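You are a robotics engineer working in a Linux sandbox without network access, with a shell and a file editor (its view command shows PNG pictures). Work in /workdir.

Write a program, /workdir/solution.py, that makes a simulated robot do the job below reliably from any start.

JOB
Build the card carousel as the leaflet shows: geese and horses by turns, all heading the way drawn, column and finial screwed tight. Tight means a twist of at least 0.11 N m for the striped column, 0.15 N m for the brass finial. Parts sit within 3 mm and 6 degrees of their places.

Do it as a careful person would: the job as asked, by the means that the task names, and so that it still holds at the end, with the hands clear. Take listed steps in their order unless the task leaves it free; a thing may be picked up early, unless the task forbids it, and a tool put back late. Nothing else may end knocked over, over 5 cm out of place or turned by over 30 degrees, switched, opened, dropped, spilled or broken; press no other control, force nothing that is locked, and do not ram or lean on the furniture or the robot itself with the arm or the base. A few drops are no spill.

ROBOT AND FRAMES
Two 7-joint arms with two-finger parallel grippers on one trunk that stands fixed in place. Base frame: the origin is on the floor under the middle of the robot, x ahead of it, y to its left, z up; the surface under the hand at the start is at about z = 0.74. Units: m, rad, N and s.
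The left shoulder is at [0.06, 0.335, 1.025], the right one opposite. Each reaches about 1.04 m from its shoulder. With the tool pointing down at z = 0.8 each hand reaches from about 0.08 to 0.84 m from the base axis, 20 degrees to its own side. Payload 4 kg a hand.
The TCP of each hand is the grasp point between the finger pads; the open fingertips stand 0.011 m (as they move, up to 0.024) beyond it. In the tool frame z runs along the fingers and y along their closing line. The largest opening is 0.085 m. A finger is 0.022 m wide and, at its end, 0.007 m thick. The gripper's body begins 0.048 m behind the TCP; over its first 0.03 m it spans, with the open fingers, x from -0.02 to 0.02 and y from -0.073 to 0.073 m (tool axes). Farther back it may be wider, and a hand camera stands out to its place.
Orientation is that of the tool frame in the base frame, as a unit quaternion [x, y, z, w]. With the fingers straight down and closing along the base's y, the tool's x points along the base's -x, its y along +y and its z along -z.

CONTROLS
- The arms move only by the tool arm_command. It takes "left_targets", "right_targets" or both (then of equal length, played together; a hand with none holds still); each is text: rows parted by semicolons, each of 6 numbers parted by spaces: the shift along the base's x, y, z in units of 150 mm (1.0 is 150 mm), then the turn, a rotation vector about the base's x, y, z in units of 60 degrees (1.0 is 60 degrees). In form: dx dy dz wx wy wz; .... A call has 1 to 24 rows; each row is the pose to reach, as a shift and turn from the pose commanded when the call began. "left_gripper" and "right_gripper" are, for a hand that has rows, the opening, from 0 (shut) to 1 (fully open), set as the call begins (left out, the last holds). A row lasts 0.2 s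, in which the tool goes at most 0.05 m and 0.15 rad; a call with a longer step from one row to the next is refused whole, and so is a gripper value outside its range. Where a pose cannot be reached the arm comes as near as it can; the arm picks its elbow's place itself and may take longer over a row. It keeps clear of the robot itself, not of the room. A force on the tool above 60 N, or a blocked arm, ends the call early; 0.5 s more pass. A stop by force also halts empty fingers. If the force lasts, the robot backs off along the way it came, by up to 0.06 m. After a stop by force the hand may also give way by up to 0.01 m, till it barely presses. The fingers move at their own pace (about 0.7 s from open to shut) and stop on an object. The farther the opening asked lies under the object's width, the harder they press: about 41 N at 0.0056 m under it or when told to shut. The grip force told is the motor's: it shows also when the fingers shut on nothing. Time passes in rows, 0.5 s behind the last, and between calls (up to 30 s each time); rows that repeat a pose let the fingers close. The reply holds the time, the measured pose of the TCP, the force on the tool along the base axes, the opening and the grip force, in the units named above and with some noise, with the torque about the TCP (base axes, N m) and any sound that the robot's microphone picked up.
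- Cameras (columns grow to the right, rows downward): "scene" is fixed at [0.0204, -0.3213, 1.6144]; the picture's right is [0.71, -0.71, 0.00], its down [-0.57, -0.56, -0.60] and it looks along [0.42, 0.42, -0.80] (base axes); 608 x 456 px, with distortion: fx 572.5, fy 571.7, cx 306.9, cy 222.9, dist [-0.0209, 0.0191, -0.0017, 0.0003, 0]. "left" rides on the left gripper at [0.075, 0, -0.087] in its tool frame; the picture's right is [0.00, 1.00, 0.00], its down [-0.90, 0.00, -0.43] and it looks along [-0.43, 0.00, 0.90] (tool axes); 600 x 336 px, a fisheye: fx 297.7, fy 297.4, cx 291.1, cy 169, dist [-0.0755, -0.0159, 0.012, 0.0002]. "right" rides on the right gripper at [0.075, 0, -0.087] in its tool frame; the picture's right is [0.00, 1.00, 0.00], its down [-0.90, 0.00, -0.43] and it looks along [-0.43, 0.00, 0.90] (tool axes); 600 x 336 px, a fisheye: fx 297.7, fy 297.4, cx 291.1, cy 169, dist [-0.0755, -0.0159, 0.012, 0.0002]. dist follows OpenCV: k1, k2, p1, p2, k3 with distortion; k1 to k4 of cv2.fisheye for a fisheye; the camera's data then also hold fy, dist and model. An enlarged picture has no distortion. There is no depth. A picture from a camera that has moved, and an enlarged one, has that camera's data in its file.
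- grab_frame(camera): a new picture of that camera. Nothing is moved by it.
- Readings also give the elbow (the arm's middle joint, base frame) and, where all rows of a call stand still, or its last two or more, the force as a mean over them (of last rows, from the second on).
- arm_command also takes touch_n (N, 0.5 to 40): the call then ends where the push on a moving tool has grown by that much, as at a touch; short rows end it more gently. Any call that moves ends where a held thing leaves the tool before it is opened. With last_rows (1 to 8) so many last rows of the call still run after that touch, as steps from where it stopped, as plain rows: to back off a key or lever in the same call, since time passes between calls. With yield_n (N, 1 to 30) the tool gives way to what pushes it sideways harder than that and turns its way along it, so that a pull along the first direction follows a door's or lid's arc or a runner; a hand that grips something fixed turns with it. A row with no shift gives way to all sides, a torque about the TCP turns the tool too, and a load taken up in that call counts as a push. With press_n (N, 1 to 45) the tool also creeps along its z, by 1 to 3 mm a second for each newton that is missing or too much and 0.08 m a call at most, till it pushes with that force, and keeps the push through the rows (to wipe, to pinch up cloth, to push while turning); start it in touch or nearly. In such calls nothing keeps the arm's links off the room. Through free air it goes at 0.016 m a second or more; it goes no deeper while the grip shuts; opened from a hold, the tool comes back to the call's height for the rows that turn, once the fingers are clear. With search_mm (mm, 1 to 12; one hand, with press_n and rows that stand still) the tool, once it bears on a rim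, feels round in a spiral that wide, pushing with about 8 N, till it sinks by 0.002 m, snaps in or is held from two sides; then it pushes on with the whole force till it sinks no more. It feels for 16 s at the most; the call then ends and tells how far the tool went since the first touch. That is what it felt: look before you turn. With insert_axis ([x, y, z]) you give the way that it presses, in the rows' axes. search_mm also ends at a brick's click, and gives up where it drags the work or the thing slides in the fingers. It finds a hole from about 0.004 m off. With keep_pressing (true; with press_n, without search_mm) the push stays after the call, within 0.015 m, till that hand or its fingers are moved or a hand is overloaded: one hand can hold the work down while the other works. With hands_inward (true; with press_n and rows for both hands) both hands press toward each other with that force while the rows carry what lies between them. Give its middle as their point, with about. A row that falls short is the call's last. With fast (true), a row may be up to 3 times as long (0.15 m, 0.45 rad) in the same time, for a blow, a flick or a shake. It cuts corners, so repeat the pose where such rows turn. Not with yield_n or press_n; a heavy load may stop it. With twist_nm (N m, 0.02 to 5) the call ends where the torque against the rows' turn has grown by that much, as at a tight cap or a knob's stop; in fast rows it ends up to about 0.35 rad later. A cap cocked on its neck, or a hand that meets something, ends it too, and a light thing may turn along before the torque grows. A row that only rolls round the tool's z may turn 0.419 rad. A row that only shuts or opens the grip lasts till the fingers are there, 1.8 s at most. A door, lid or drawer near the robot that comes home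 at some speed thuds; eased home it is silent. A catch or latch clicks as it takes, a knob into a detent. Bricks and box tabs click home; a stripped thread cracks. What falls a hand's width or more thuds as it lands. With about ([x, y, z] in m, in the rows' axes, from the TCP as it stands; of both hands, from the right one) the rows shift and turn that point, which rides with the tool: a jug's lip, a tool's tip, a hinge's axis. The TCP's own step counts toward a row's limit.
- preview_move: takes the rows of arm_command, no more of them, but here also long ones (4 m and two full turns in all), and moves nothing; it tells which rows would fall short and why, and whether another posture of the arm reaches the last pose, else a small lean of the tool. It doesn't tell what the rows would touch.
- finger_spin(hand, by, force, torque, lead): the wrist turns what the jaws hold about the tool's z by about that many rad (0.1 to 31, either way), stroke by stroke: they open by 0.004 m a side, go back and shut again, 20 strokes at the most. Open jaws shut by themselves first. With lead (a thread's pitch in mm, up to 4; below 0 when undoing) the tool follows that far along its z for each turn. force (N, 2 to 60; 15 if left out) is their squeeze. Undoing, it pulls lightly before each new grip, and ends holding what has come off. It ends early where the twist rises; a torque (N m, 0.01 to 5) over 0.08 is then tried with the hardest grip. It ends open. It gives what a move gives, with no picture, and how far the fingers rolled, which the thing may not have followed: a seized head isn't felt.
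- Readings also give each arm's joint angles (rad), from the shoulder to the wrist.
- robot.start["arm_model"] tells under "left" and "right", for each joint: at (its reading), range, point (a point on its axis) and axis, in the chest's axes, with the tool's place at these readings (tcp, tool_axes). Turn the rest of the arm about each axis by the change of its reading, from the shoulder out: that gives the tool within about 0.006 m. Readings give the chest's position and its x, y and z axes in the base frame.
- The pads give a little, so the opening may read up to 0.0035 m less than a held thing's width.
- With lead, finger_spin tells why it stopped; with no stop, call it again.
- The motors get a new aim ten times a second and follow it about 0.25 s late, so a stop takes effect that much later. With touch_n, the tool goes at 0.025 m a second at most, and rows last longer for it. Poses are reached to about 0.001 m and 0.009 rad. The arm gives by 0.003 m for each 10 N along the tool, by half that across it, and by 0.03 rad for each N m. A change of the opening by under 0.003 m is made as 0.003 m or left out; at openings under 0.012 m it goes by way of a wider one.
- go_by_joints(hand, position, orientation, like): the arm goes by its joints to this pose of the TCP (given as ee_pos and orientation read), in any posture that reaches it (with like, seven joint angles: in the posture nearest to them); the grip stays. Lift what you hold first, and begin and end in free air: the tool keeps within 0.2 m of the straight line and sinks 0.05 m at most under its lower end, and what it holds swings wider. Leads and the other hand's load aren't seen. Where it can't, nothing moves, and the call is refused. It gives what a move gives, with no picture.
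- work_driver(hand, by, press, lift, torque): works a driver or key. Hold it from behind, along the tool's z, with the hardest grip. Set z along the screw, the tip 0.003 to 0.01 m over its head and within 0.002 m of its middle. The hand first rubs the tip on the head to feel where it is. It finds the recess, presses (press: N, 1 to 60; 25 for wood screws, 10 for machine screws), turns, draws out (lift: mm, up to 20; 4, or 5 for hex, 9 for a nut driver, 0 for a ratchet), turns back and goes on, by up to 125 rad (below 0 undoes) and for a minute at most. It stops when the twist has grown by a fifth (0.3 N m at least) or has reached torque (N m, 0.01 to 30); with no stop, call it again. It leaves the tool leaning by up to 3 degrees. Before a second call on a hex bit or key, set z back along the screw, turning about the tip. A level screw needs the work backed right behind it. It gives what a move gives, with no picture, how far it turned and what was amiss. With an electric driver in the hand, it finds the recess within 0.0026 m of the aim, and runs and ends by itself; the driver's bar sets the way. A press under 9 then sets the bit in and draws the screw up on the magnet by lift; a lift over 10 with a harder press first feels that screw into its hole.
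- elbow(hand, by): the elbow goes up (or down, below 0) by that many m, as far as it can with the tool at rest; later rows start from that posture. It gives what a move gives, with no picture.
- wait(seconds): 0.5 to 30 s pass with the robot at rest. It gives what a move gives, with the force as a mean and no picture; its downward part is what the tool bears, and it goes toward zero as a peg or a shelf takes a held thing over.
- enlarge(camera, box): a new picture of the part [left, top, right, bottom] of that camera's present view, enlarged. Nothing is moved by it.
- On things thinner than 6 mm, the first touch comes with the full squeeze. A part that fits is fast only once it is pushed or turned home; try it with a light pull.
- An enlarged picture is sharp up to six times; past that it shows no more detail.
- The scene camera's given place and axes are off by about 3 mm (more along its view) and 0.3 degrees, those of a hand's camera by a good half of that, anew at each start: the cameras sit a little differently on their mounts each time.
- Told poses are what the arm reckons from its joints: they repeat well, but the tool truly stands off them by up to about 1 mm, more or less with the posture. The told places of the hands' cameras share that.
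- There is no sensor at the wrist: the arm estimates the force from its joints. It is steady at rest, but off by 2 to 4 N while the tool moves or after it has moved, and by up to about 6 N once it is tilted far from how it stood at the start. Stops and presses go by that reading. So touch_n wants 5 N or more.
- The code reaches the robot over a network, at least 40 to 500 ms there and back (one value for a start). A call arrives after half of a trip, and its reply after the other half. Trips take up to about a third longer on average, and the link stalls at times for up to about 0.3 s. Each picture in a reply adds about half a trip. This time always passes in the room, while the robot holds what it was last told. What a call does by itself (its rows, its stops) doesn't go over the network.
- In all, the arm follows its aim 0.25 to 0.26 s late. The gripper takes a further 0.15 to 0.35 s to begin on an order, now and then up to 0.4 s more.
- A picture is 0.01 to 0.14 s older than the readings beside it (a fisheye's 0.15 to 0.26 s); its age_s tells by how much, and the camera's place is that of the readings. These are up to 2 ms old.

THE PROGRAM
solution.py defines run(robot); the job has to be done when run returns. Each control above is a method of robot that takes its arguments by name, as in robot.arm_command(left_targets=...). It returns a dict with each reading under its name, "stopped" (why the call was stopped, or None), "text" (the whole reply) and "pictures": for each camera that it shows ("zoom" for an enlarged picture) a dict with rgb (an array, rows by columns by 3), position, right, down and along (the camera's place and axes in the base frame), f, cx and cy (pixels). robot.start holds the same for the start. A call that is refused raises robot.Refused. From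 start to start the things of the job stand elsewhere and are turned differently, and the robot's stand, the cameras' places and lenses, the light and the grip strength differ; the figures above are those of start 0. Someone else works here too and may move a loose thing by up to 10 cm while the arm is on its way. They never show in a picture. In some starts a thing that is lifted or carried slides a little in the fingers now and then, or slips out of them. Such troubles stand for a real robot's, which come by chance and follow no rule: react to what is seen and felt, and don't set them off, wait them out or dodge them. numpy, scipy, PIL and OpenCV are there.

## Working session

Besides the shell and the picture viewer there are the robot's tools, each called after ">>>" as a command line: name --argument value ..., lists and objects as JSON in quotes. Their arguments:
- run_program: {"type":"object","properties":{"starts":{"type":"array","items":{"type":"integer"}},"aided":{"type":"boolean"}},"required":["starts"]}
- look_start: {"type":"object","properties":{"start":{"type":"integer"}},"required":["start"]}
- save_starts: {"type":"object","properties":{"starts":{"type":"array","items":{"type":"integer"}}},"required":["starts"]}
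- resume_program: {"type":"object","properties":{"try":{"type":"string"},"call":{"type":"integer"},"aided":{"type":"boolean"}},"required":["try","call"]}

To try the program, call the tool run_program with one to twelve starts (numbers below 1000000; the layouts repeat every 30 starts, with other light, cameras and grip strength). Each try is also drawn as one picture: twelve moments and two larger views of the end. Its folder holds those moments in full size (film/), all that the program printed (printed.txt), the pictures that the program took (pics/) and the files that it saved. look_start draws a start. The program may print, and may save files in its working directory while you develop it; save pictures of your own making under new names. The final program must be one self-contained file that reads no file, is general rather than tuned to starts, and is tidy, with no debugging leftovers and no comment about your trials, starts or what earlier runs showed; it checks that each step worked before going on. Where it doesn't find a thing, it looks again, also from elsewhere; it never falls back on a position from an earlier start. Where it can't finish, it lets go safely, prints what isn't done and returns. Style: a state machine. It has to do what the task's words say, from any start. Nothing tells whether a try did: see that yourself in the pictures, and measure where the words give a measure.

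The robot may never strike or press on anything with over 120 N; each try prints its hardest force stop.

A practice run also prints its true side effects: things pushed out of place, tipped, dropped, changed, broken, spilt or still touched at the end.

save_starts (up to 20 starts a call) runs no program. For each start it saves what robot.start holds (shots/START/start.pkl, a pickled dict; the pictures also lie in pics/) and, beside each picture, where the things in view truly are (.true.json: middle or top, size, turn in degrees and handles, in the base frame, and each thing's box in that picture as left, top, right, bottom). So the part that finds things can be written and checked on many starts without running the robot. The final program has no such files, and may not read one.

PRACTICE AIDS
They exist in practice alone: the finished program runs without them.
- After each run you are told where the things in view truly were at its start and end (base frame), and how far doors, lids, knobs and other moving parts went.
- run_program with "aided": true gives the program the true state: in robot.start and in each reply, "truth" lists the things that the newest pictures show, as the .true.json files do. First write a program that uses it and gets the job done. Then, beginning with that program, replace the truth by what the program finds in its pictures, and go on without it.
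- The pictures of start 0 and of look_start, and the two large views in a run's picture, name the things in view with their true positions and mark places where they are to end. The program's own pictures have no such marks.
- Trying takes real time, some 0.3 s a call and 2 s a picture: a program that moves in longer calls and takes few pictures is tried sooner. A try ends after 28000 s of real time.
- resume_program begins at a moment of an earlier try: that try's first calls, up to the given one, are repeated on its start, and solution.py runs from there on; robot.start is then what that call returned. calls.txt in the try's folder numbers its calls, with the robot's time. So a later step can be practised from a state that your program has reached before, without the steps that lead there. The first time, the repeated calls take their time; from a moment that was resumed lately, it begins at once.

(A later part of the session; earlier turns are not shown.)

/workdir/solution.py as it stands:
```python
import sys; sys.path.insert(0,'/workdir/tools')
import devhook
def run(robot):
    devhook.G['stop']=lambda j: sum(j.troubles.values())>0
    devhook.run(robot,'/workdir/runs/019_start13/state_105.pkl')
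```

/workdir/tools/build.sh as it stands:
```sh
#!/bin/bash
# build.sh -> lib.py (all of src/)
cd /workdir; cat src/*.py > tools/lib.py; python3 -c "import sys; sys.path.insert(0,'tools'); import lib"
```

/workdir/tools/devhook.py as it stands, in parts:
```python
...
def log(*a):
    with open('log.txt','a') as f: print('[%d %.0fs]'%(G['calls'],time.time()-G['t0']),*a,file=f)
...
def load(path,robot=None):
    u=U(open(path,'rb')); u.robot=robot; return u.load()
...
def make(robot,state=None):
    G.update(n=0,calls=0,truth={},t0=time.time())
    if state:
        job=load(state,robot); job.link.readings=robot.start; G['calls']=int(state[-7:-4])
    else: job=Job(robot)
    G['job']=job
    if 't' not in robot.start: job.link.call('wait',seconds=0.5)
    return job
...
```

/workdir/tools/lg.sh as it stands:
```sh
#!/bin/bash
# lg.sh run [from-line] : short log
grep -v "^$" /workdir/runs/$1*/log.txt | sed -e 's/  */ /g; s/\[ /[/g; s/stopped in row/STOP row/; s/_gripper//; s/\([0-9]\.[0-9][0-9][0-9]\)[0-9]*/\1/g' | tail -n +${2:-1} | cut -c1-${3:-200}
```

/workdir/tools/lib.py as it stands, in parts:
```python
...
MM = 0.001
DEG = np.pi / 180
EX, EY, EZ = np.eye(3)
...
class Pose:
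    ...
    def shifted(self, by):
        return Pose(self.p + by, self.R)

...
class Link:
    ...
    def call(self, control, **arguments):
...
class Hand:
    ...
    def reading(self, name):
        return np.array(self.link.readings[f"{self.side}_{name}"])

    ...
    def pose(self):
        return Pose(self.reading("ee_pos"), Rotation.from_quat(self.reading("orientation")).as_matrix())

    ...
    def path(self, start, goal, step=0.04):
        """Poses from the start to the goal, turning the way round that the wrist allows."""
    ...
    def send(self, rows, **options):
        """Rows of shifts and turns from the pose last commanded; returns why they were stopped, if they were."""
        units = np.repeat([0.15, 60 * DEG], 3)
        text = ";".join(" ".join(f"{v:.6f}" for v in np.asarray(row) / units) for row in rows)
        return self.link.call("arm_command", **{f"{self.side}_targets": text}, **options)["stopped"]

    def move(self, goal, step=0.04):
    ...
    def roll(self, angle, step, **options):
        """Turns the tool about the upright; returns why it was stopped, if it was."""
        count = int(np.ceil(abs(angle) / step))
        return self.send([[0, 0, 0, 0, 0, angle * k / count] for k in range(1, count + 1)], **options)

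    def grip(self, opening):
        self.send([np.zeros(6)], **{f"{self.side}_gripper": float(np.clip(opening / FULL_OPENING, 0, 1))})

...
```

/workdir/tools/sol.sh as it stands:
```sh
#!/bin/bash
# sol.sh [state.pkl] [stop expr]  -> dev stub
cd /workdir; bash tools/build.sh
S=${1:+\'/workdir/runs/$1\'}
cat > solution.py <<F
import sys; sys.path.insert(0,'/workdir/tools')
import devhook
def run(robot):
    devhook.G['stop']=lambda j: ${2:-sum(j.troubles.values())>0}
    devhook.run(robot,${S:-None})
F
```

```bash
cd /workdir; tools/lg.sh 020
```

```text
[105 0s] == PICK column 2 t=188
[107 4s] f001_column_measure sup 0.69 p [507.8 16.1 745.2] d [-1.2 5.1 -3.8] loc [-1.2 5.1 -3.8] rot [0. 0. 0.]
[107 4s] plan 0.08 right z [0.0, 0.0, -1.0] x [0.71, -0.71, 0.0]
[109 7s] r {'right': 0.494} p [508. 16.9 923.4] F [-0.5 0.8 0.7] Tz 0.09 w 42.0 g 0 
[110 8s] f002_column_measure sup 0.76 p [508.1 15.2 745.7] d [0.3 -0.9 0.5] loc [0.3 -0.9 0.5] rot [0. 0. 0.]
[112 11s] r {'touch_n': 10} p [508. 15.2 834.8] F [1.5 0.4 0.1] Tz 0.09 w 41.5 g 0 
[113 14s] r {'right': 0.0} p [507.8 15.4 835. ] F [1.6 -0.2 0.8] Tz 0.09 w 29.9 g 20 
[114 17s] == MOUNT column 2 t=207
[118 23s] f003_column_locate_carousel sup 1.00 p [467.9 -118.7 0. ] d [0.6 0.2 0. ] loc [0.5 0.4 0. ] rot [0. 0. -0.]
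[119 24s] f004_column_measure_mouth sup 0.92 p [468.8 -119.4 812. ] d [1. -0.7 0. ] loc [-0.9 -0.8 0. ] rot [0. 0. 0.]
[121 27s] f005_column_measure_load sup 0.71 p [468.5 -120.2 837.6] d [-0.8 -0.8 1. ] loc [-0.5 1. 1. ] rot [-0.3 0.9 -0. ]
[122 28s] glance foot [468.5, -120.31, 837.68] bias [0.2 -0.3 -0.2]
[124 30s] glance foot [468.81, -119.92, 820.36] bias [0.5 -0.1 -0.1]
[126 33s] glance foot [468.74, -118.61, 814.88] bias [0.2 -0.1 0.1]
[128 35s] glance foot [469.31, -119.56, 819.77] bias [0.1 -0.2 -0.2]
[130 37s] glance foot [468.19, -119.55, 813.97] bias [0.4 -0.1 0.1]
[132 40s] glance foot [469.23, -119.71, 820.15] bias [0.1 -0. -0.2]
[134 42s] glance foot [468.59, -119.11, 814.36] bias [0.4 -0.3 0. ]
[135 47s] r {'touch_n': 6} p [467.3 -119.2 889.3] F [-1.2 0.1 4.1] Tz -0.03 w 29.9 g 19 
[136 50s] r {'right': 0.494} p [467.3 -119.2 889.3] F [1.1 0.6 -0.1] Tz -0.01 w 42.0 g 0 
[137 51s] == SCREW column 2 t=237
[139 54s] r {'right': 0.494} p [469. -119.7 980.7] F [1.8 -1.1 1. ] Tz 0.00 w 42.0 g 0 
[140 55s] f006_column_measure sup 0.74 p [467.4 -118.8 800.7] d [-1.4 0.5 -2.3] loc [0.9 1.2 -2.3] rot [0. 0. 0.]
[142 59s] r {'touch_n': 10} p [467.6 -118.4 889.6] F [1.7 1.1 1.4] Tz -0.02 w 42.0 g 0 
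[143 61s] r {'right': 0.0} p [467.5 -118.7 890. ] F [0. -2. 2.2] Tz -0.02 w 29.6 g 20 
[144 65s] r {'press_n': 9, 'twist_nm': 0.2} p [467.7 -118.4 889.7] F [1. -1.1 0.4] Tz 0.03 w 29.6 g 20 STOP row 5 (right hand): the torque grew by the amount asked; the commanded pose is 
[145 67s] r {'right': 0.494} p [467.7 -118.4 889.7] F [1. -0.3 0. ] Tz 0.01 w 41.5 g 0 
[148 71s] r {'right': 0.0} p [467.5 -118.5 889.8] F [2.4 -0.4 1.6] Tz 0.00 w 29.6 g 20 
[149 88s] r {'press_n': 9, 'twist_nm': 0.2} p [468.3 -119.4 889.3] F [2.5 -2. 9.1] Tz -0.01 w 29.6 g 20 
[150 91s] r {'right': 0.494} p [468.2 -119.4 889.3] F [2.6 -0.2 1.5] Tz -0.03 w 42.3 g 0 
[153 103s] r {'right': 0.0} p [466.9 -118.7 887.3] F [3.3 -2.1 3.3] Tz -0.10 w 29.6 g 20 
[154 118s] r {'press_n': 9, 'twist_nm': 0.2} p [467. -118.5 886.9] F [0.4 -0.6 2.6] Tz -0.15 w 29.6 g 20 STOP row 17 (right hand): the torque grew by the amount asked; the commanded pose is 
[155 121s] r {'right': 0.494} p [466.9 -118.4 887. ] F [-0.2 0.3 2.2] Tz -0.13 w 41.5 g 0 
[158 128s] r {'right': 0.0} p [466.8 -118.2 886.8] F [2.1 -0.7 0.7] Tz 0.03 w 29.9 g 20 
[159 144s] r {'press_n': 9, 'twist_nm': 0.2} p [467.2 -118.4 886.3] F [0.5 -1.1 7.3] Tz -0.11 w 29.9 g 20 
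[160 147s] r {'right': 0.494} p [467.3 -118.4 886.3] F [1.5 1.4 -0.3] Tz -0.13 w 42.0 g 0 
[163 161s] r {'right': 0.0} p [467.3 -118.4 886.7] F [-0.6 -2.1 11.3] Tz -0.07 w 29.9 g 20 
[164 181s] r {'press_n': 9, 'twist_nm': 0.2} p [466.8 -117.5 886.1] F [1.3 1.9 7.6] Tz -0.06 w 29.9 g 19 
[165 185s] r {'right': 0.494} p [466.9 -117.3 886.2] F [1.7 1.3 -0.1] Tz -0.10 w 41.5 g 0 
[168 198s] r {'right': 0.0} p [467.1 -118. 886.5] F [2.6 -1.8 11.5] Tz -0.11 w 29.6 g 20 
[169 201s] r {'press_n': 9, 'twist_nm': 0.2} p [467.1 -118.1 886.5] F [0.2 -0.7 0.7] Tz 0.11 w 29.6 g 20 STOP row 3 (right hand): the torque grew by the amount asked; the commanded pose is 
[170 204s] r {'right': 0.494} p [467.1 -118.1 886.6] F [0.6 -0.7 0.5] Tz 0.10 w 41.5 g 0 
[173 210s] r {'right': 0.0} p [466.7 -117.4 887. ] F [2.8 0.5 1.2] Tz 0.05 w 29.9 g 20 
[174 225s] r {'press_n': 9, 'twist_nm': 0.2} p [467. -117.5 886.2] F [-0.3 -1. 9.3] Tz 0.01 w 29.9 g 19 
[175 228s] r {'right': 0.494} p [466.9 -117.5 886.2] F [0.7 0.3 1. ] Tz -0.01 w 41.5 g 0 
[178 240s] r {'right': 0.0} p [467. -117.6 886.5] F [2. -0.2 8.3] Tz 0.03 w 29.9 g 20 
[179 255s] r {'press_n': 9, 'twist_nm': 0.2} p [466.8 -117.1 885.9] F [2.8 -0.4 9.3] Tz 0.04 w 29.9 g 20 
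[180 259s] r {'right': 0.494} p [466.9 -117. 886. ] F [3.2 -0.5 1.5] Tz 0.02 w 42.0 g 0 
[183 273s] r {'right': 0.0} p [467.2 -117.8 886.5] F [3.8 -0.2 9.9] Tz -0.10 w 29.9 g 20 
[184 279s] r {'press_n': 9, 'twist_nm': 0.2} p [467.1 -117.9 886.4] F [0.4 0.4 1.5] Tz 0.15 w 29.9 g 20 STOP row 5 (right hand): the torque grew by the amount asked; the commanded pose is 
[185 282s] r {'right': 0.494} p [467. -118. 886.5] F [0.5 0.4 1.6] Tz 0.13 w 41.5 g 0 
[188 288s] r {'right': 0.0} p [467.9 -118. 886.5] F [1.1 -0.7 2.3] Tz -0.04 w 29.6 g 20 
[189 310s] r {'press_n': 9, 'twist_nm': 0.2} p [467.2 -115.8 885.9] F [-0.2 2.3 8.4] Tz 0.14 w 29.6 g 20 
[190 313s] r {'right': 0.494} p [467.2 -115.8 886. ] F [2.2 0.2 1.5] Tz 0.12 w 41.5 g 0 
[193 327s] r {'right': 0.0} p [467.9 -117.4 886.3] F [1.2 -0.8 10. ] Tz 0.05 w 29.6 g 20 
[194 343s] r {'press_n': 9, 'twist_nm': 0.2} p [467.3 -116.4 885.8] F [2.1 4. 7.2] Tz 0.10 w 29.6 g 20 
[195 346s] r {'right': 0.494} p [467.3 -116.3 885.9] F [2. 0.4 0.3] Tz 0.11 w 41.5 g 0 
[198 359s] r {'right': 0.0} p [468.3 -117.9 886.4] F [2.1 0.1 8.4] Tz 0.07 w 29.6 g 20 
[199 373s] r {'press_n': 9, 'twist_nm': 0.2} p [467.5 -116.1 886. ] F [0.3 0.8 9.3] Tz 0.06 w 29.6 g 20 
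[200 377s] r {'right': 0.494} p [467.5 -116.1 886.1] F [1.8 -0.2 1.8] Tz 0.05 w 41.5 g 0 
[203 391s] r {'right': 0.0} p [468.7 -117.8 886.4] F [2. -3.1 7.8] Tz -0.03 w 29.9 g 20 
[204 407s] r {'press_n': 9, 'twist_nm': 0.2} p [467.4 -115.3 886. ] F [-0.5 2.1 10.6] Tz -0.01 w 29.9 g 20 
[205 410s] r {'right': 0.494} p [467.4 -115.2 886.1] F [0.3 0.9 1. ] Tz -0.03 w 42.0 g 0 
[208 421s] r {'right': 0.0} p [468.4 -117.7 886.2] F [2.5 -0.1 9.7] Tz 0.07 w 29.9 g 20 
[209 432s] r {'press_n': 9, 'twist_nm': 0.2} p [467.5 -115.5 885.8] F [-0.2 1.7 8.7] Tz 0.04 w 29.9 g 20 
[210 435s] r {'right': 0.494} p [467.4 -115.3 885.8] F [0.7 0.1 1.3] Tz -0.01 w 41.5 g 0 
[213 444s] r {'right': 0.0} p [468.6 -117.7 886. ] F [2.4 -1. 10. ] Tz -0.10 w 29.6 g 20 
[214 448s] r {'press_n': 9, 'twist_nm': 0.2} p [468.4 -117.8 886.2] F [0.9 1.9 1.6] Tz 0.09 w 29.6 g 19 STOP row 4 (right hand): the torque grew by the amount asked; the commanded pose is 
[215 450s] r {'right': 0.494} p [468.4 -117.8 886.3] F [1.4 1.7 1.4] Tz 0.10 w 41.5 g 0 
[218 456s] r {'right': 0.0} p [468.4 -117.3 886.2] F [0.5 -0.8 1.9] Tz -0.08 w 29.6 g 20 
[219 475s] r {'press_n': 9, 'twist_nm': 0.2} p [468.1 -115.5 886. ] F [-0.4 1.9 9.8] Tz -0.01 w 29.6 g 20 
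[220 477s] r {'right': 0.494} p [468.1 -115.5 886. ] F [2.3 -0.5 2.2] Tz -0.03 w 42.3 g 0 
[222 485s] !! TROUBLE the column does not get tight
[222 485s] == RECOVER column 2 t=462
```

View /workdir/runs/020_start13/film.png

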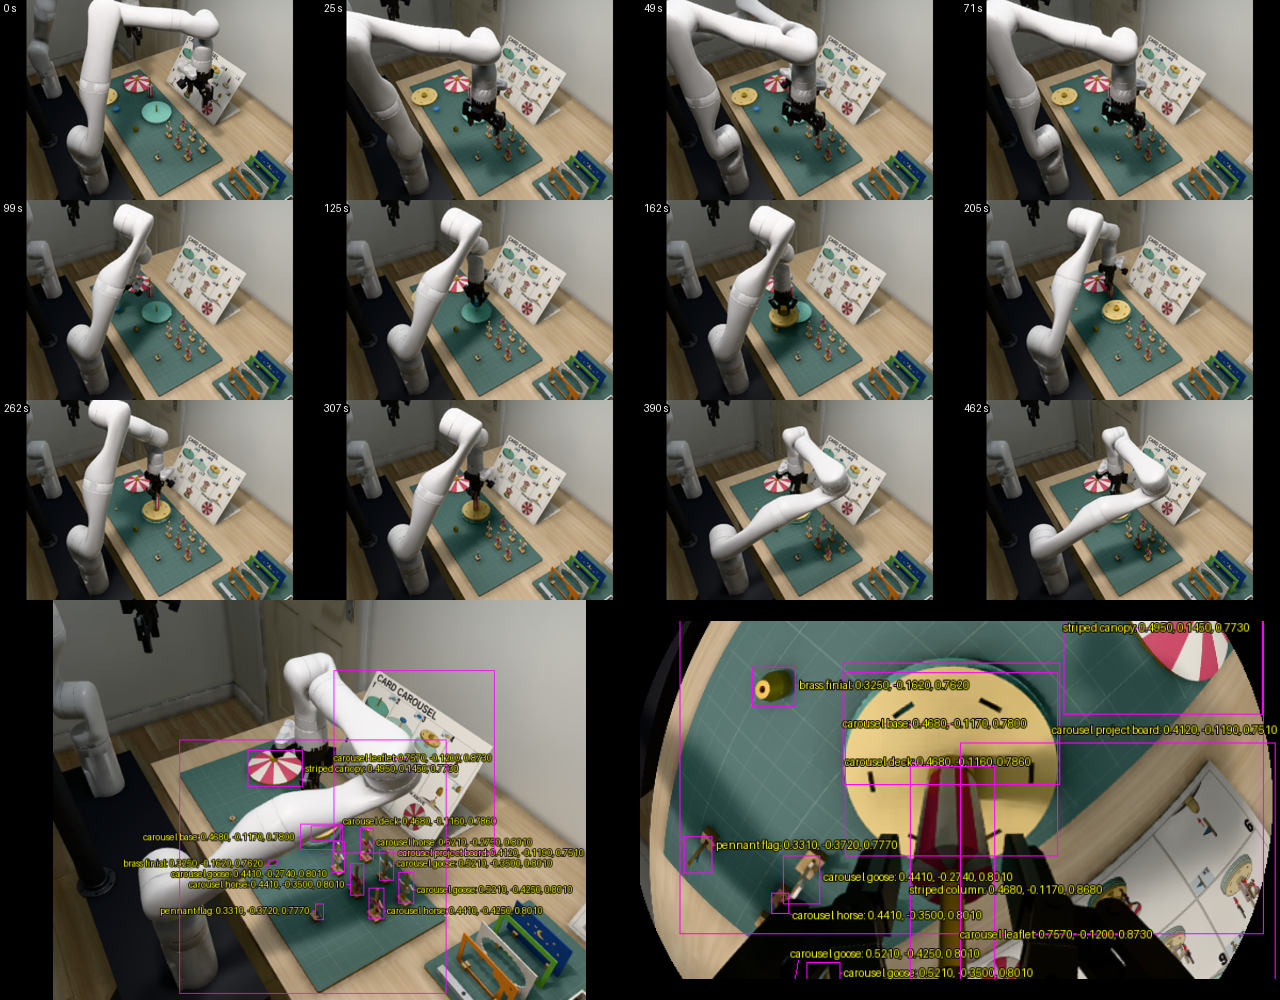

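```bash
cd /workdir; ls runs/; ls runs/011*/ runs/010*/ | head -40; cut -c1-220 runs/011*/printed.txt | tail -40
```

```text
002_start1
004_start0
005_start0
006_start10
007_start10
008_start13
009_start13
010_start13
011_start13
012_start13
013_start13
014_start13
015_start30
015_start31
016_start32
016_start33
016_start34
016_start35
016_start36
016_start37
016_start38
016_start39
016_start40
016_start41
016_start42
016_start43
017_start0
018_start7
019_start13
020_start13
runs/010_start13/:
calls.txt
film
film.png
pics
printed.txt
solution.py
washer_held.pkl
washer_held.png
washer_on.pkl
washer_on.png

runs/011_start13/:
calls.txt
end.pkl
end.png
film
film.png
pics
printed.txt
solution.py
0 yaw 17.0  left p [ 465.6 -119.6  891.3] F [-4.9  5.6 14.5] T [0.19 0.04 0.06] w 29.6 19.7 None []
1 yaw 13.6  left p [ 465.7 -119.7  890.9] F [-3.5  4.6 15. ] T [0.11 0.03 0.08] w 29.6 19.7 None []
2 yaw 10.1  left p [ 465.8 -119.7  890.4] F [-2.9  3.4 14.6] T [0.06 0.04 0.1 ] w 29.6 19.9 None []
3 yaw 6.8  left p [ 465.9 -120.   889.6] F [-3.6  2.9 15.1] T [ 0.24 -0.1   0.15] w 29.9 20.0 None []
4 yaw 3.2  left p [ 466.1 -120.2  888.7] F [-3.6  3.1 15.3] T [ 0.15 -0.12  0.16] w 29.9 19.9 None []
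5 yaw -0.2  left p [ 466.1 -120.2  888.2] F [-3.9  3.9 15. ] T [ 0.18 -0.15  0.17] w 29.9 19.8 None []
6 yaw -3.7  left p [ 466.5 -120.3  887.3] F [-2.4  2.2 14.3] T [ 0.17 -0.09  0.19] w 29.9 19.8 None []
7 yaw -7.1  left p [ 466.8 -120.1  886.8] F [-1.4  2.8 16. ] T [0.16 0.03 0.3 ] w 29.6 19.7 None []
8 yaw -10.3  left p [ 466.4 -120.5  886.5] F [-1.5  3.2 14.9] T [0.21 0.08 0.35] w 29.3 20.1 None []
9 yaw -13.4  left p [ 466.7 -120.4  885.6] F [-1.5  2.3 14.3] T [0.17 0.04 0.39] w 29.6 20.1 None []
10 yaw -17.4  left p [ 467.1 -120.6  884.7] F [-1.7  3.3 14.7] T [0.11 0.12 0.17] w 29.9 20.3 None []
11 yaw -20.6  left p [ 466.9 -120.9  884. ] F [-2.7  2.7 15.3] T [ 0.15 -0.05  0.24] w 29.9 19.7 None []
12 yaw -24.2  left p [ 467.1 -121.   883.3] F [-2.3  1.5 14.9] T [ 0.2  -0.21  0.23] w 29.9 19.8 None []
13 yaw -27.4  left p [ 467.  -121.   882.8] F [-2.   1.  14.3] T [ 0.28 -0.19  0.42] w 29.6 19.6 None []
14 yaw -30.7  left p [ 467.  -121.   882.8] F [ 0.1  1.3 14.8] T [0.17 0.16 0.44] w 29.6 20.4 None []
15 yaw -34.0  left p [ 466.9 -121.2  882.5] F [ 0.2  1.  14.7] T [0.13 0.26 0.49] w 29.6 19.6 None []
16 yaw -37.4  left p [ 466.9 -121.3  882.5] F [-0.9  2.  15.6] T [0.09 0.05 0.51] w 29.6 19.9 None []
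17 yaw -40.9  left p [ 467.2 -121.7  882.5] F [-1.4  1.5 13.4] T [-0.23 -0.13  0.51] w 29.9 19.8 None []
18 yaw -44.4  left p [ 467.6 -121.7  882.8] F [-1.1  2.9 15. ] T [-0.2  -0.02  0.43] w 29.9 19.9 None []
19 yaw -47.6  left p [ 467.7 -121.9  882.8] F [-0.8 -0.1 14.1] T [-0.15 -0.03  0.47] w 29.9 20.0 None []
20 yaw -51.4  left p [ 467.6 -122.   882.8] F [-2.3  1.6 16.3] T [-0.08 -0.09  0.43] w 29.6 19.7 None []
21 yaw -54.9  left p [ 467.6 -121.9  882.8] F [-2.6  0.5 15.7] T [ 0.26 -0.13  0.38] w 29.6 19.5 None []
22 yaw -58.2  left p [ 467.6 -121.9  882.9] F [-3.   0.5 15.3] T [ 0.32 -0.26  0.41] w 29.6 20.1 None []
23 yaw -61.3  left p [ 467.6 -122.1  882.9] F [-0.8  0.  15.3] T [0.09 0.01 0.57] w 29.6 19.9 None []
24 yaw -65.1  left p [ 467.5 -122.2  882.8] F [-1.2  0.2 15.2] T [-0.02 -0.11  0.49] w 29.9 19.8 None []
25 yaw -68.5  left p [ 467.2 -122.3  882.9] F [-0.6 -1.4 14.8] T [0.16 0.06 0.39] w 29.9 19.7 None []
26 yaw -72.2  left p [ 467.1 -122.2  882.9] F [-1.1  1.  15.4] T [0.15 0.11 0.45] w 29.9 20.2 None []
27 yaw -75.3  left p [ 467.1 -122.2  882.9] F [-0.2  0.7 14.6] T [0.19 0.17 0.44] w 29.6 19.9 None []
28 yaw -78.7  left p [ 467.  -122.3  882.9] F [-1.   0.8 16.1] T [0.23 0.22 0.45] w 29.6 19.4 None []
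29 yaw -81.9  left p [ 467.  -122.5  882.9] F [ 0.   1.5 15.9] T [0.03 0.2  0.47] w 29.6 20.0 None []
30 yaw -85.5  left p [ 467.  -122.6  882.9] F [ 0.1  0.1 15.3] T [-0.08  0.33  0.52] w 29.6 19.8 None []
31 yaw -89.0  left p [ 466.9 -122.4  882.9] F [ 0.9  0.3 15. ] T [0.11 0.29 0.42] w 29.9 20.1 None []
32 yaw -92.7  left p [ 466.9 -122.5  882.9] F [-0.8 -0.1 15.5] T [-0.03  0.02  0.44] w 29.9 19.8 None []
33 yaw -96.2  left p [ 466.8 -122.3  882.9] F [-0.3  0.6 15.1] T [-0.09  0.02  0.45] w 29.9 19.6 None []
34 yaw -99.4  left p [ 466.8 -122.4  882.9] F [-1.6  0.5 15.4] T [-0.07 -0.16  0.36] w 29.6 20.1 None []
35 yaw -102.9  left p [ 466.8 -122.5  882.9] F [-1.2  0.  15.2] T [-0.07  0.07  0.35] w 29.3 20.0 None []
36 yaw -106.3  left p [ 466.7 -122.5  882.9] F [-2.5  0.4 15.4] T [-0.14 -0.13  0.43] w 29.6 19.9 None []
37 yaw -109.7  left p [ 466.6 -122.6  882.8] F [-2.2  0.  14.6] T [ 0.1  -0.18  0.48] w 29.6 19.4 None []
38 yaw -113.3  left p [ 466.6 -122.6  882.8] F [-2.5  0.6 15.4] T [ 0.05 -0.3   0.44] w 29.9 19.6 None []
39 yaw -116.9  left p [ 466.6 -122.4  882.8] F [-1.7 -0.6 14.8] T [ 0.22 -0.23  0.29] w 29.9 19.4 None []
```

```bash
cd /workdir; cut -c1-200 runs/010*/printed.txt | tail -22; grep -n "spin\|press\|column\|col" runs/010*/solution.py | head -20; echo; cat runs/011*/solution.py | head -30; sed -n 55,72p runs/011*/calls.txt
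```

```text
3 yaw 96.2 z 886.6  left p [ 471.3 -120.9  886.6] F [-2.7 -1.5 12.3] T [ 0.15  0.06 -0.05] w 29.9 20.1 None []
4 yaw 93.1 z 886.5  left p [ 471.5 -121.4  886.5] F [-0.6 -4.1 12.3] T [0.35 0.27 0.06] w 29.9 19.2 None []
5 yaw 89.4 z 886.5  left p [ 471.5 -121.3  886.5] F [-1.  -3.6 13. ] T [0.37 0.22 0.07] w 29.9 19.8 None []
6 yaw 85.9 z 886.5  left p [ 471.4 -121.2  886.5] F [ 0.  -3.6 11. ] T [0.4  0.32 0.06] w 29.9 19.6 None []
7 yaw 82.6 z 886.5  left p [ 471.4 -121.1  886.5] F [-1.1 -3.7 12.6] T [0.52 0.08 0.05] w 29.9 19.8 None []
8 yaw 79.3 z 886.5  left p [ 471.3 -121.1  886.5] F [-0.4 -4.8 10.9] T [ 0.59  0.05 -0.09] w 29.9 19.8 None []
9 yaw 75.9 z 886.5  left p [ 471.3 -121.   886.5] F [-0.5 -3.8 11.9] T [ 0.44  0.23 -0.13] w 29.9 19.6 None []
10 yaw 72.6 z 886.5  left p [ 471.3 -120.9  886.5] F [-0.8 -2.2 10.9] T [ 0.4   0.26 -0.07] w 29.9 19.6 None []
11 yaw 68.8 z 886.5  left p [ 471.3 -120.9  886.5] F [-1.4 -1.9 11.3] T [ 0.24  0.12 -0.04] w 29.9 20.4 None []
12 yaw 65.3 z 886.5  left p [ 471.3 -120.8  886.5] F [-1.3 -2.5 11.8] T [ 0.27  0.09 -0.02] w 29.9 20.3 None []
13 yaw 62.1 z 886.5  left p [ 471.3 -120.8  886.5] F [-2.1 -1.3 12.5] T [ 0.17 -0.05  0.  ] w 29.9 19.4 None []
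14 yaw 58.3 z 886.1  left p [ 471.1 -120.8  886.1] F [-2.5 -1.5 10.8] T [0.05 0.08 0.06] w 29.9 20.0 None []
15 yaw 55.1 z 886.1  left p [ 471.2 -120.7  886.1] F [-2.2 -1.8 12.1] T [ 0.31  0.05 -0.05] w 29.9 19.6 None []
16 yaw 51.4 z 886.1  left p [ 471.2 -120.7  886.1] F [-2.6 -2.4 12. ] T [ 0.2   0.18 -0.09] w 29.9 20.1 None []
17 yaw 48.2 z 886.1  left p [ 471.2 -120.6  886.1] F [-2.1 -1.9 10.2] T [ 0.31  0.23 -0.04] w 29.9 19.4 None []
18 yaw 44.8 z 886.1  left p [ 471.1 -120.6  886.1] F [-1.7 -1.2 11.5] T [0.02 0.46 0.05] w 29.9 20.0 None []
19 yaw 41.4 z 886.1  left p [ 471.1 -120.5  886.1] F [-2.8 -0.9 12.1] T [ 0.03  0.34 -0.03] w 29.9 19.5 None []
20 yaw 38.1 z 886.1  left p [ 471.2 -120.5  886.1] F [-3.4 -1.5 12.2] T [0.05 0.18 0.01] w 29.9 19.8 None []
21 yaw 34.8 z 886.1  left p [ 471.2 -120.4  886.1] F [-2.8 -1.1 11.2] T [-0.01  0.24 -0.04] w 29.9 19.3 None []
22 yaw 31.0 z 886.1  left p [ 471.2 -120.3  886.1] F [-2.6 -2.3 11.9] T [ 0.23  0.27 -0.02] w 29.9 19.8 None []
23 yaw 27.5 z 886.0  left p [ 471.2 -120.3  886. ] F [-1.8 -0.8 13.2] T [ 0.06  0.4  -0.06] w 29.9 19.7 None []
24 yaw 24.4 z 886.2  left p [ 471.5 -120.1  886.2] F [-1.8 -0.4 11.9] T [ 0.01  0.45 -0.02] w 29.9 20.1 None []
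32:    C=Pose(at_height(T['column'],MAT_Z+COLUMN_HEIGHT))
34:    C,s=slide(v,column_shape,C,(6*MM,6*MM,0),MM); C,q=fit([v],column_shape,C,[2*MM]*3+[0]*3); print('col',C.p*1000,s,q)
44:            L.send([[0,0,0,0,0,-0.1*i] for i in (1,2,3,4,5,5)],press_n=12,twist_nm=0.4)
51:        L.send([[0,0,0,0,0,-0.03*i] for i in (1,2,2,2)],press_n=12)

import sys; sys.path.insert(0,'/workdir/tools')
from xp import *
def run(robot):
    link,L,R,out=resume(robot); T=out['T']; B=out['left'][0]; A=tool_axes(45*DEG)
    C=Pose(at_height(T['column'],MAT_Z+COLUMN_HEIGHT))
    L.move(Pose(C.p+0.1*EZ,A)); v=L.look(C.p-0.015*EZ,0.05)
    C,s=slide(v,column_shape,C,(6*MM,6*MM,0),MM); C,q=fit([v],column_shape,C,[2*MM]*2+[0]*4); print('col',C.p*1000,s,q)
    put(L,Pose(C.p+(fingertip_reach(0.03)-15*MM)*EZ,A)); L.grip(0.0); say(L,'grip')
    held=L.pose.inverse()@C
    L.shift(0.075*EZ)
    foot=held.point(-COLUMN_HEIGHT*EZ)
    put(L,Pose(at_height(B,SPINDLE_TOP+4*MM)-A@foot,A),foot); say(L)
    L.shift(-0.02*EZ,touch_n=6); print('foot',L.pose.point(foot)*1000); say(L,'TOUCH')
    for i in range(5):
        r=link.call('finger_spin',hand='left',by=8,force=30,lead=1.25); say(L,'spin')
        v=L.look(B+0.03*EZ,0.08); D=Pose(at_height(B,DECK_TOP)); 
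        D,s=max((slide(v,lambda e:DECK_SLOTS,D.nudged([0,0,0,0,0,a*DEG]),(3*MM,3*MM,0),MM) for a in range(-30,30,1)),key=lambda r:r[1]); print('deck',D.p*1000,D.yaw/DEG)
        if r['stopped']: break
    L.move(Pose(L.pose.p,tool_axes(200*DEG))); L.grip(0)
    for k in range(40):
        L.send([[0,0,0,0,0,-0.03*i] for i in (1,2,2,2,2)],press_n=15)
        print(k,'yaw %.1f'%(L.pose.yaw/DEG),end=' '); say(L)
    v=L.look(B+0.03*EZ,0.08); show(v,None,None,'end')
55 107.8 s arm_command
56 108.0 s enlarge
57 109.9 s arm_command
58 110.1 s enlarge
59 111.8 s arm_command
60 113.2 s arm_command
61 114.9 s arm_command
62 116.6 s arm_command
63 118.3 s arm_command
64 164.7 s finger_spin
65 165.0 s enlarge
66 201.8 s finger_spin
67 202.1 s enlarge
68 230.7 s finger_spin
69 231.0 s enlarge
70 235.8 s arm_command
71 237.8 s arm_command
72 239.6 s arm_command
```

```bash
cd /workdir; cut -c1-330 runs/011*/printed.txt | head -14; echo; cut -c1-330 runs/010*/printed.txt | head -32; sed -n 30,52p runs/010*/solution.py
```

```text
col [506.46  14.44 830.  ] 0.7874491803520332 0.8125
  at [-0.86  0.16 -0.11]
grip left p [505.8  14.6 838.8] F [ 0.1 -1.  -0.5] T [ 0.07  0.   -0.1 ] w 29.9 19.3 None []
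  at [-0.28 -0.53  0.1 ]
 left p [ 466.  -119.9  905.9] F [-0.2 -1.5  1.1] T [0.33 0.11 0.03] w 29.9 20.0 None []
foot [ 466.67 -121.46  803.1 ]
TOUCH left p [ 466.3 -120.6  892.9] F [-0.4 -0.6  0.5] T [ 0.19 -0.05  0.07] w 29.9 19.7 stopped in row 2 (left hand): the force on the tool changed by as much as was asked; the commanded pose now lies on the row's line, as far along as the tool got ["stopped in row 2 (left hand): the force on the tool changed by as much as was 
spin left p [ 465.7 -120.1  892.3] F [-0.4  0.8  0.5] T [-0.17 -0.01  0.01] w 44.7 0.1 None ['fingers rolled: 7.994', 'strokes: 5']
deck [ 465.29 -121.05  783.  ] -12.999999999999998
spin left p [ 465.5 -120.   892.1] F [-0.5  0.   0.6] T [ 0.06  0.03 -0.04] w 44.7 0.0 None ['fingers rolled: 7.994', 'strokes: 4']
deck [ 465.03 -122.    783.  ] -14.0
spin left p [ 465.1 -119.8  891.9] F [-0.6 -1.   0.4] T [ 0.19 -0.14  0.05] w 44.7 0.0 it turns too hard, or the strokes slip, at about 0.19 N m ['fingers rolled: 3.124', 'strokes: 3', 'stopped: it turns too hard, or the strokes slip, at about 0.19 N m']
deck [ 464.25 -120.39  783.  ] 29.000000000000004
0 yaw 17.0  left p [ 465.6 -119.6  891.3] F [-4.9  5.6 14.5] T [0.19 0.04 0.06] w 29.6 19.7 None []

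cal right [ 467.9  -119.35  769.1 ] [-0.09 -2.14  3.52 -3.08  0.04  1.14] 0.3568933614953673
[[-0.05  0.14 -0.01  0.17 -0.14 -0.12]
 [-0.1  -0.14  0.19 -0.09  0.29  0.01]
 [-0.    0.29  0.41  0.11  0.02 -0.11]]
cal left [ 466.49 -120.3   769.09] [-0.42 -2.18 -0.29 -0.22  0.67 -0.22] 0.5057676667252966
[[ 0.05  0.43 -0.14  0.2  -0.19 -0.19]
 [-0.07  0.65 -0.02 -0.23  0.03  0.19]
 [ 0.43 -0.38 -0.15  0.09  0.14  0.33]]
washer [301.48  15.02 760.66] 0.8236553446493711 1.0
  at [ 0.72 -0.32 -0.19]
grip left p [302.2  14.7 778.4] F [-0.4  0.1 -0.2] T [-0.07 -0.04  0.16] w 31.9 18.8 None []
lift left p [301.8  15.2 853.7] F [-1.4  0.6 -0.6] T [ 0.01 -0.2  -0.11] w 31.9 18.8 None []
held [ 0.26  0.8  17.74] [ 0.78  0.55 16.53] 0.8571428571428571 1.1767991707246777
  at [-0.26 -0.06  0.56]
washer z [ 466.33 -120.16  776.16]
washer on [ 466.79 -120.97  772.01]
deck [288.2  138.   758.47] -11.085115195393001 0.8106842055808745 0.9825581395348837
  at [ 0.2   0.   -0.08]
grip left p [288.4 137.9 784.4] F [-0.9  0.   1.5] T [0.08 0.11 0.04] w 28.4 19.7 None []
held [ 0.1   0.16 25.93] [ 0.48 -0.15 25.82] 0.8546511627906976 0.40632120761430446
  at [-0.85 -0.67  0.48]
deck z [ 466.03 -121.17  782.48]
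deck [ 466.37 -121.12  782.3 ] -10.64391627916487 0.7768324878346986 0.9418604651162791
col [506.96  14.42 825.03] 0.75825158065624 0.8
  at [ 1.74 -1.22  2.36]
grip left p [506.5  15.4 832.2] F [-3.3  1.5  6.4] T [ 0.37  0.1  -0.04] w 30.4 19.9 None []
  at [ 1.24  0.6  -0.26]
 left p [ 469.6 -119.9  903.9] F [-1.  -0.3 -0.8] T [-0.03  0.05  0.04] w 29.9 19.7 None []
foot [ 466.68 -119.84  805.25]
TOUCH left p [ 468.8 -120.   893.4] F [-0.9 -0.2 -0.2] T [-0.07  0.01 -0.05] w 29.9 20.0 stopped in row 2 (left hand): the force on the tool changed by as much as was asked; the commanded pose now lies on the row's line, as far along as the tool got ["stopped in row 2 (left hand): the force on the tool changed by as much as was 
0 0 yaw 81.6 z 886.6 [-5.4  1.3 10.6] [ 0.26 -0.36  0.22] None
0 1 yaw 52.7 z 886.6 [-6.9  4.2 12.6] [-0.4  -0.29  0.02] None
    put(L,Pose(at_height(B,SPINDLE_TOP+14*MM)-A@held.p,A),held.p)
    L.shift(-0.048*EZ,touch_n=6); print('deck z',L.pose.point(held.p)*1000); L.grip(0.045); L.shift(0.1*EZ); D,v=find_deck(L,Pose(at_height(B,DECK_TOP)),4)
    C=Pose(at_height(T['column'],MAT_Z+COLUMN_HEIGHT))
    L.move(Pose(C.p+0.1*EZ,A)); v=L.look(C.p-0.015*EZ,0.05)
    C,s=slide(v,column_shape,C,(6*MM,6*MM,0),MM); C,q=fit([v],column_shape,C,[2*MM]*3+[0]*3); print('col',C.p*1000,s,q)
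    put(L,Pose(C.p+(fingertip_reach(0.03)-19*MM)*EZ,A)); L.grip(0.0); say(L,'grip')
    held=L.pose.inverse()@C
    L.shift(0.075*EZ)
    foot=held.point(-COLUMN_HEIGHT*EZ); A=tool_axes(290*DEG)
    put(L,Pose(at_height(B,SPINDLE_TOP+4*MM)-A@foot,A),foot); say(L)
    L.shift(-0.02*EZ,touch_n=6); print('foot',L.pose.point(foot)*1000); say(L,'TOUCH')
    slots=lambda eye:DECK_SLOTS
    for stroke in range(5):
        for k in range(9):
            L.send([[0,0,0,0,0,-0.1*i] for i in (1,2,3,4,5,5)],press_n=12,twist_nm=0.4)
            print(stroke,k,'yaw %.1f'%(L.pose.yaw/DEG),'z %.1f'%(L.pose.p[2]*1000),L.force,L.reading('ft_torque'),link.readings['stopped'])
            if link.readings['stopped']: break
        if link.readings['stopped']: break
        L.grip(0.04); L.move(Pose(L.pose.p,A)); L.grip(0)
    find_deck(L,Pose(at_height(B,DECK_TOP)),2)
    for k in range(25):
        L.send([[0,0,0,0,0,-0.03*i] for i in (1,2,2,2)],press_n=12)
        print(k,'yaw %.1f'%(L.pose.yaw/DEG),'z %.1f'%(L.pose.p[2]*1000),end=' '); say(L)
```

```bash
cd /workdir
python3 - <<'E'
import json,glob
f=sorted(glob.glob('/workdir/shots/13/*.true.json')+glob.glob('/workdir/shots/13/pics/*.true.json'))
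d=json.load(open(f[0]))
for t in d if isinstance(d,list) else d.get('things',d):
    if 'colu' in str(t) or 'finial' in str(t) or 'base' in t['name']: print(t)
E
grep -h "w [0-9.]* [0-9.]* " runs/0{02,04,05,06,07,12,14,17,18}*/printed.txt | grep -o "w [0-9.]* [0-9.]*" | sort | uniq -c | sort -rn | head
cat > solution.py <<'E'
import sys; sys.path.insert(0,'/workdir/tools')
import devhook
from lib import *
def truth(j,h):
    r=j.link.call('grab_frame',camera='scene'); T={t['name']:t for t in r['truth']}
    r=j.link.call('grab_frame',camera=h.side); T.update({t['name']:t for t in r['truth']})
    return T
def run(robot):
    j=devhook.make(robot,'/workdir/runs/020_start13/state_137.pkl'); h=j.hands[1]
    T=truth(j,h); print(T['striped column']); 
    def tell():
        T=truth(j,h); c,b=T['striped column'],T['carousel base']; devhook.log('col',c.get('middle'),c.get('turn'),'base',b.get('middle'),b.get('turn'))
    start=h.pose.shifted(3*MM*EZ)
    h.grip(0.044); h.move(start)
    for k in range(9):
        h.grip(0); y=h.pose.yaw
        s=h.roll(-200*DEG,0.15,press_n=7,twist_nm=0.3)
        turned=(y-h.pose.yaw+10*DEG)%(2*np.pi)-10*DEG
        devhook.log('turned',turned/DEG); h.grip(0.044); tell()
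        h.roll(turned,0.4); h.move(start)
E
```

```text
{'name': 'carousel base', 'centre': [0.467, -0.12, 0.78], 'size': [0.152, 0.152, 0.063], 'yaw': -90.0, 'tilt': 0, 'foot_top_z': [0.749, 0.812], 'box': [127, 50, 223, 152]}
{'name': 'striped column', 'centre': [0.507, 0.015, 0.814], 'size': [0.03, 0.03, 0.131], 'yaw': -90.0, 'tilt': 0, 'foot_top_z': [0.749, 0.88], 'box': [240, 114, 268, 159]}
{'name': 'brass finial', 'centre': [0.325, -0.162, 0.762], 'size': [0.024, 0.024, 0.027], 'yaw': 128.0, 'tilt': 0, 'foot_top_z': [0.749, 0.776], 'box': [134, 11, 155, 31]}
     10 w 2.9 15.1
      4 w 2.9 15.3
      4 w 2.9 15.2
      3 w 2.9 15.0
      3 w 2.9 14.6
      2 w 2.9 15.6
      2 w 2.9 15.5
      2 w 2.9 15.4
      2 w 2.9 14.9
      2 w 2.9 14.8grep: runs/002*/printed.txt: No such file or directory
```

```bash
cd /workdir; sed -i "s/c.get('middle'),c.get('turn'),'base',b.get('middle'),b.get('turn')/c['foot_top_z'],c['yaw'],c['tilt'],'base',b['centre'],b['yaw']/" solution.py; ls runs/020_start13/state*
```

```text
runs/020_start13/state_105.pkl
runs/020_start13/state_114.pkl
runs/020_start13/state_137.pkl
```

>>> resume_program --try "020_start13" --call 142 --aided true

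```text
start 13: the program ran to its end; ended at 360 s after 67 calls; force stops 0; side effects: none; picture: runs/021_start13/film.png
truly, at the start (base frame, m): carousel base middle [0.467, -0.12, 0.78], turned -90.0 degrees; plastic washer middle [0.302, 0.016, 0.759], turned -90.0 degrees; carousel deck middle [0.289, 0.139, 0.762], turned -161.0 degrees; carousel goose middle [0.441, -0.275, 0.801], turned -90.0 degrees; carousel horse middle [0.441, -0.35, 0.801], turned -90.0 degrees; carousel goose middle [0.521, -0.425, 0.801], turned -90.0 degrees; carousel horse middle [0.521, -0.275, 0.801], turned -90.0 degrees; carousel goose middle [0.521, -0.35, 0.801], turned -90.0 degrees; carousel horse middle [0.441, -0.425, 0.801], turned -90.0 degrees; striped canopy middle [0.495, 0.145, 0.773], turned -90.0 degrees; pennant flag middle [0.331, -0.372, 0.777], turned -90.0 degrees; striped column middle [0.507, 0.015, 0.814], turned -90.0 degrees; brass finial middle [0.325, -0.162, 0.762], turned 128.0 degrees; carousel project board middle [0.412, -0.12, 0.751], turned -90.0 degrees; carousel leaflet middle [0.757, -0.12, 0.873], turned -88.0 degrees; scalloped mount middle [0.573, -0.665, 0.799], turned -90.0 degrees
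truly, at the end (base frame, m): carousel base middle [0.467, -0.12, 0.78], turned -93.0 degrees; carousel deck middle [0.466, -0.12, 0.786], turned -105.0 degrees; carousel goose middle [0.441, -0.275, 0.801], turned -90.0 degrees; carousel horse middle [0.441, -0.35, 0.801], turned -90.0 degrees; carousel goose middle [0.521, -0.425, 0.801], turned -90.0 degrees; carousel horse middle [0.521, -0.275, 0.801], turned -90.0 degrees; carousel goose middle [0.521, -0.35, 0.801], turned -90.0 degrees; carousel horse middle [0.441, -0.425, 0.801], turned -90.0 degrees; striped canopy middle [0.495, 0.145, 0.773], turned -90.0 degrees; pennant flag middle [0.331, -0.372, 0.777], turned -90.0 degrees; striped column middle [0.467, -0.12, 0.866], turned 17.0 degrees; brass finial middle [0.325, -0.162, 0.762], turned 128.0 degrees; carousel project board middle [0.412, -0.119, 0.751], turned -90.0 degrees; carousel leaflet middle [0.757, -0.12, 0.873], turned -88.0 degrees
{'name': 'striped column', 'centre': [0.467, -0.12, 0.869], 'size': [0.03, 0.03, 0.131], 'yaw': 15.0, 'tilt': 0, 'foot_top_z': [0.804, 0.935]}
```

```bash
cd /workdir; tools/lg.sh 021 | grep -v "'right': 0.5" | cut -c1-130
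```

```text
[142 4s] r {'right': 0.0} p [467.1 -118.8 892.7] F [0.3 0.6 0.9] Tz 0.09 w 29.6 g 19 
[143 16s] r {'press_n': 7, 'twist_nm': 0.3} p [467.8 -119.4 892. ] F [-0.8 -1.6 5.4] Tz -0.04 w 29.6 g 20 
[143 16s] turned 199.905
[146 20s] col [0.803, 0.934] 175.0 0 base [0.467, -0.119, 0.78] -90.0
[149 24s] r {'right': 0.0} p [466.8 -118.5 892. ] F [0. 1.1 1.1] Tz -0.04 w 29.9 g 20 
[150 36s] r {'press_n': 7, 'twist_nm': 0.3} p [468.2 -119.8 891.5] F [0.9 -2. 7.6] Tz 0.06 w 29.9 g 20 
[150 36s] turned 200.054
[153 39s] col [0.802, 0.933] -25.0 0 base [0.467, -0.119, 0.78] -90.0
[156 43s] r {'right': 0.0} p [466.4 -118. 892. ] F [2.5 -0.4 1. ] Tz -0.01 w 29.9 g 20 
[157 54s] r {'press_n': 7, 'twist_nm': 0.3} p [467.8 -119.7 891.5] F [1.3 -5.9 6.1] Tz 0.06 w 29.9 g 20 
[157 54s] turned 199.912
[160 58s] col [0.802, 0.933] 135.0 0 base [0.467, -0.119, 0.78] -90.0
[163 62s] r {'right': 0.0} p [467.6 -119. 893.1] F [1.9 -0.4 3. ] Tz -0.06 w 29.9 g 20 
[164 72s] r {'press_n': 7, 'twist_nm': 0.3} p [467.6 -118.6 892.4] F [-0.3 -1.9 6.6] Tz 0.03 w 29.9 g 20 
[164 72s] turned 200.319
[167 75s] col [0.801, 0.932] -66.0 0 base [0.467, -0.119, 0.78] -90.0
[170 79s] r {'right': 0.0} p [467.7 -118.8 892.5] F [1.5 -1.7 1.5] Tz 0.10 w 29.9 g 20 
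[171 90s] r {'press_n': 7, 'twist_nm': 0.3} p [468. -118.2 892. ] F [0. -1.3 8.4] Tz -0.05 w 29.9 g 20 
[171 90s] turned 199.809
[174 93s] col [0.8, 0.931] 94.0 0 base [0.467, -0.119, 0.78] -90.0
[177 97s] r {'right': 0.0} p [467.9 -118.2 893.2] F [2.4 -1.3 0.4] Tz 0.01 w 29.9 g 20 
[178 104s] r {'press_n': 7, 'twist_nm': 0.3} p [469.3 -117. 892.4] F [0.9 0.8 0.6] Tz -0.07 w 29.6 g 20 STOP row 11 (right hand): 
[178 104s] turned 85.429
[181 107s] col [0.8, 0.931] 17.0 0 base [0.467, -0.118, 0.78] -90.0
[184 111s] r {'right': 0.0} p [467.2 -117.9 893. ] F [2.6 1.6 1.8] Tz -0.01 w 29.6 g 20 
[185 113s] r {'press_n': 7, 'twist_nm': 0.3} p [466.7 -118.7 892.4] F [0.5 -0.5 1.6] Tz -0.15 w 29.9 g 20 STOP row 2 (right hand):
[185 113s] turned 5.386
[188 116s] col [0.8, 0.931] 21.0 0 base [0.467, -0.12, 0.78] -88.0
[191 119s] r {'right': 0.0} p [467.9 -118.6 893. ] F [-1.5 -0.1 1.3] Tz -0.10 w 29.9 g 20 
[192 122s] r {'press_n': 7, 'twist_nm': 0.3} p [468.5 -116.4 892. ] F [0.5 -1. 0.1] Tz -0.11 w 29.9 g 20 STOP row 3 (right hand): 
[192 122s] turned 12.152
[195 125s] col [0.8, 0.931] 15.0 0 base [0.469, -0.117, 0.78] -93.0
[198 128s] r {'right': 0.0} p [467.7 -117.6 893.3] F [3.3 0.4 3.8] Tz -0.09 w 29.6 g 20 
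[199 130s] r {'press_n': 7, 'twist_nm': 0.3} p [466.5 -118.9 893. ] F [0.2 2.7 0.9] Tz -0.15 w 29.9 g 20 STOP row 3 (right hand): 
[199 130s] turned 6.620
[202 133s] col [0.8, 0.931] 17.0 0 base [0.467, -0.12, 0.78] -93.0
```

```bash
cd /workdir; cat > solution.py <<'E'
import sys; sys.path.insert(0,'/workdir/tools')
import devhook
from lib import *
def run(robot):
    j=devhook.make(robot,'/workdir/runs/020_start13/state_137.pkl'); h=j.hands[1]
    def tell():
        F,Tz=h.reading('ft_force'),h.reading('ft_torque')[2]
        r=j.link.call('grab_frame',camera=h.side); T={t['name']:t for t in r['truth']}
        c,b=T['striped column'],T['carousel base']; print('hand %.1f z %.1f Fz %.1f Tz %.2f'%(h.pose.yaw/DEG,h.pose.p[2]*1000,F[2],Tz),'col',c['yaw'],'base',b['yaw'],'rel',c['yaw']-b['yaw'])
    tell(); h.roll(-50*DEG,0.15,press_n=7); tell()
    for k in range(14):
        h.send([[0,0,0,0,0,-3*DEG]]*4,press_n=7); tell()
    for k in range(8):
        h.send([[0,0,0,0,0,3*DEG]]*4,press_n=7); tell()
    print(h.roll(-60*DEG,0.15,press_n=7,twist_nm=0.3)); print(j.link.readings['text'][-400:]); tell()
E
grep -n "" runs/021_start13/calls.txt | sed -n 180,190p
```

```text
180:180 326.3 s arm_command
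181:181 327.4 s arm_command
182:182 329.0 s arm_command
183:183 332.8 s arm_command
184:184 334.4 s arm_command
185:185 334.7 s grab_frame
186:186 335.1 s grab_frame
187:187 337.3 s arm_command
188:188 338.4 s arm_command
189:189 340.0 s arm_command
190:190 341.1 s arm_command
```

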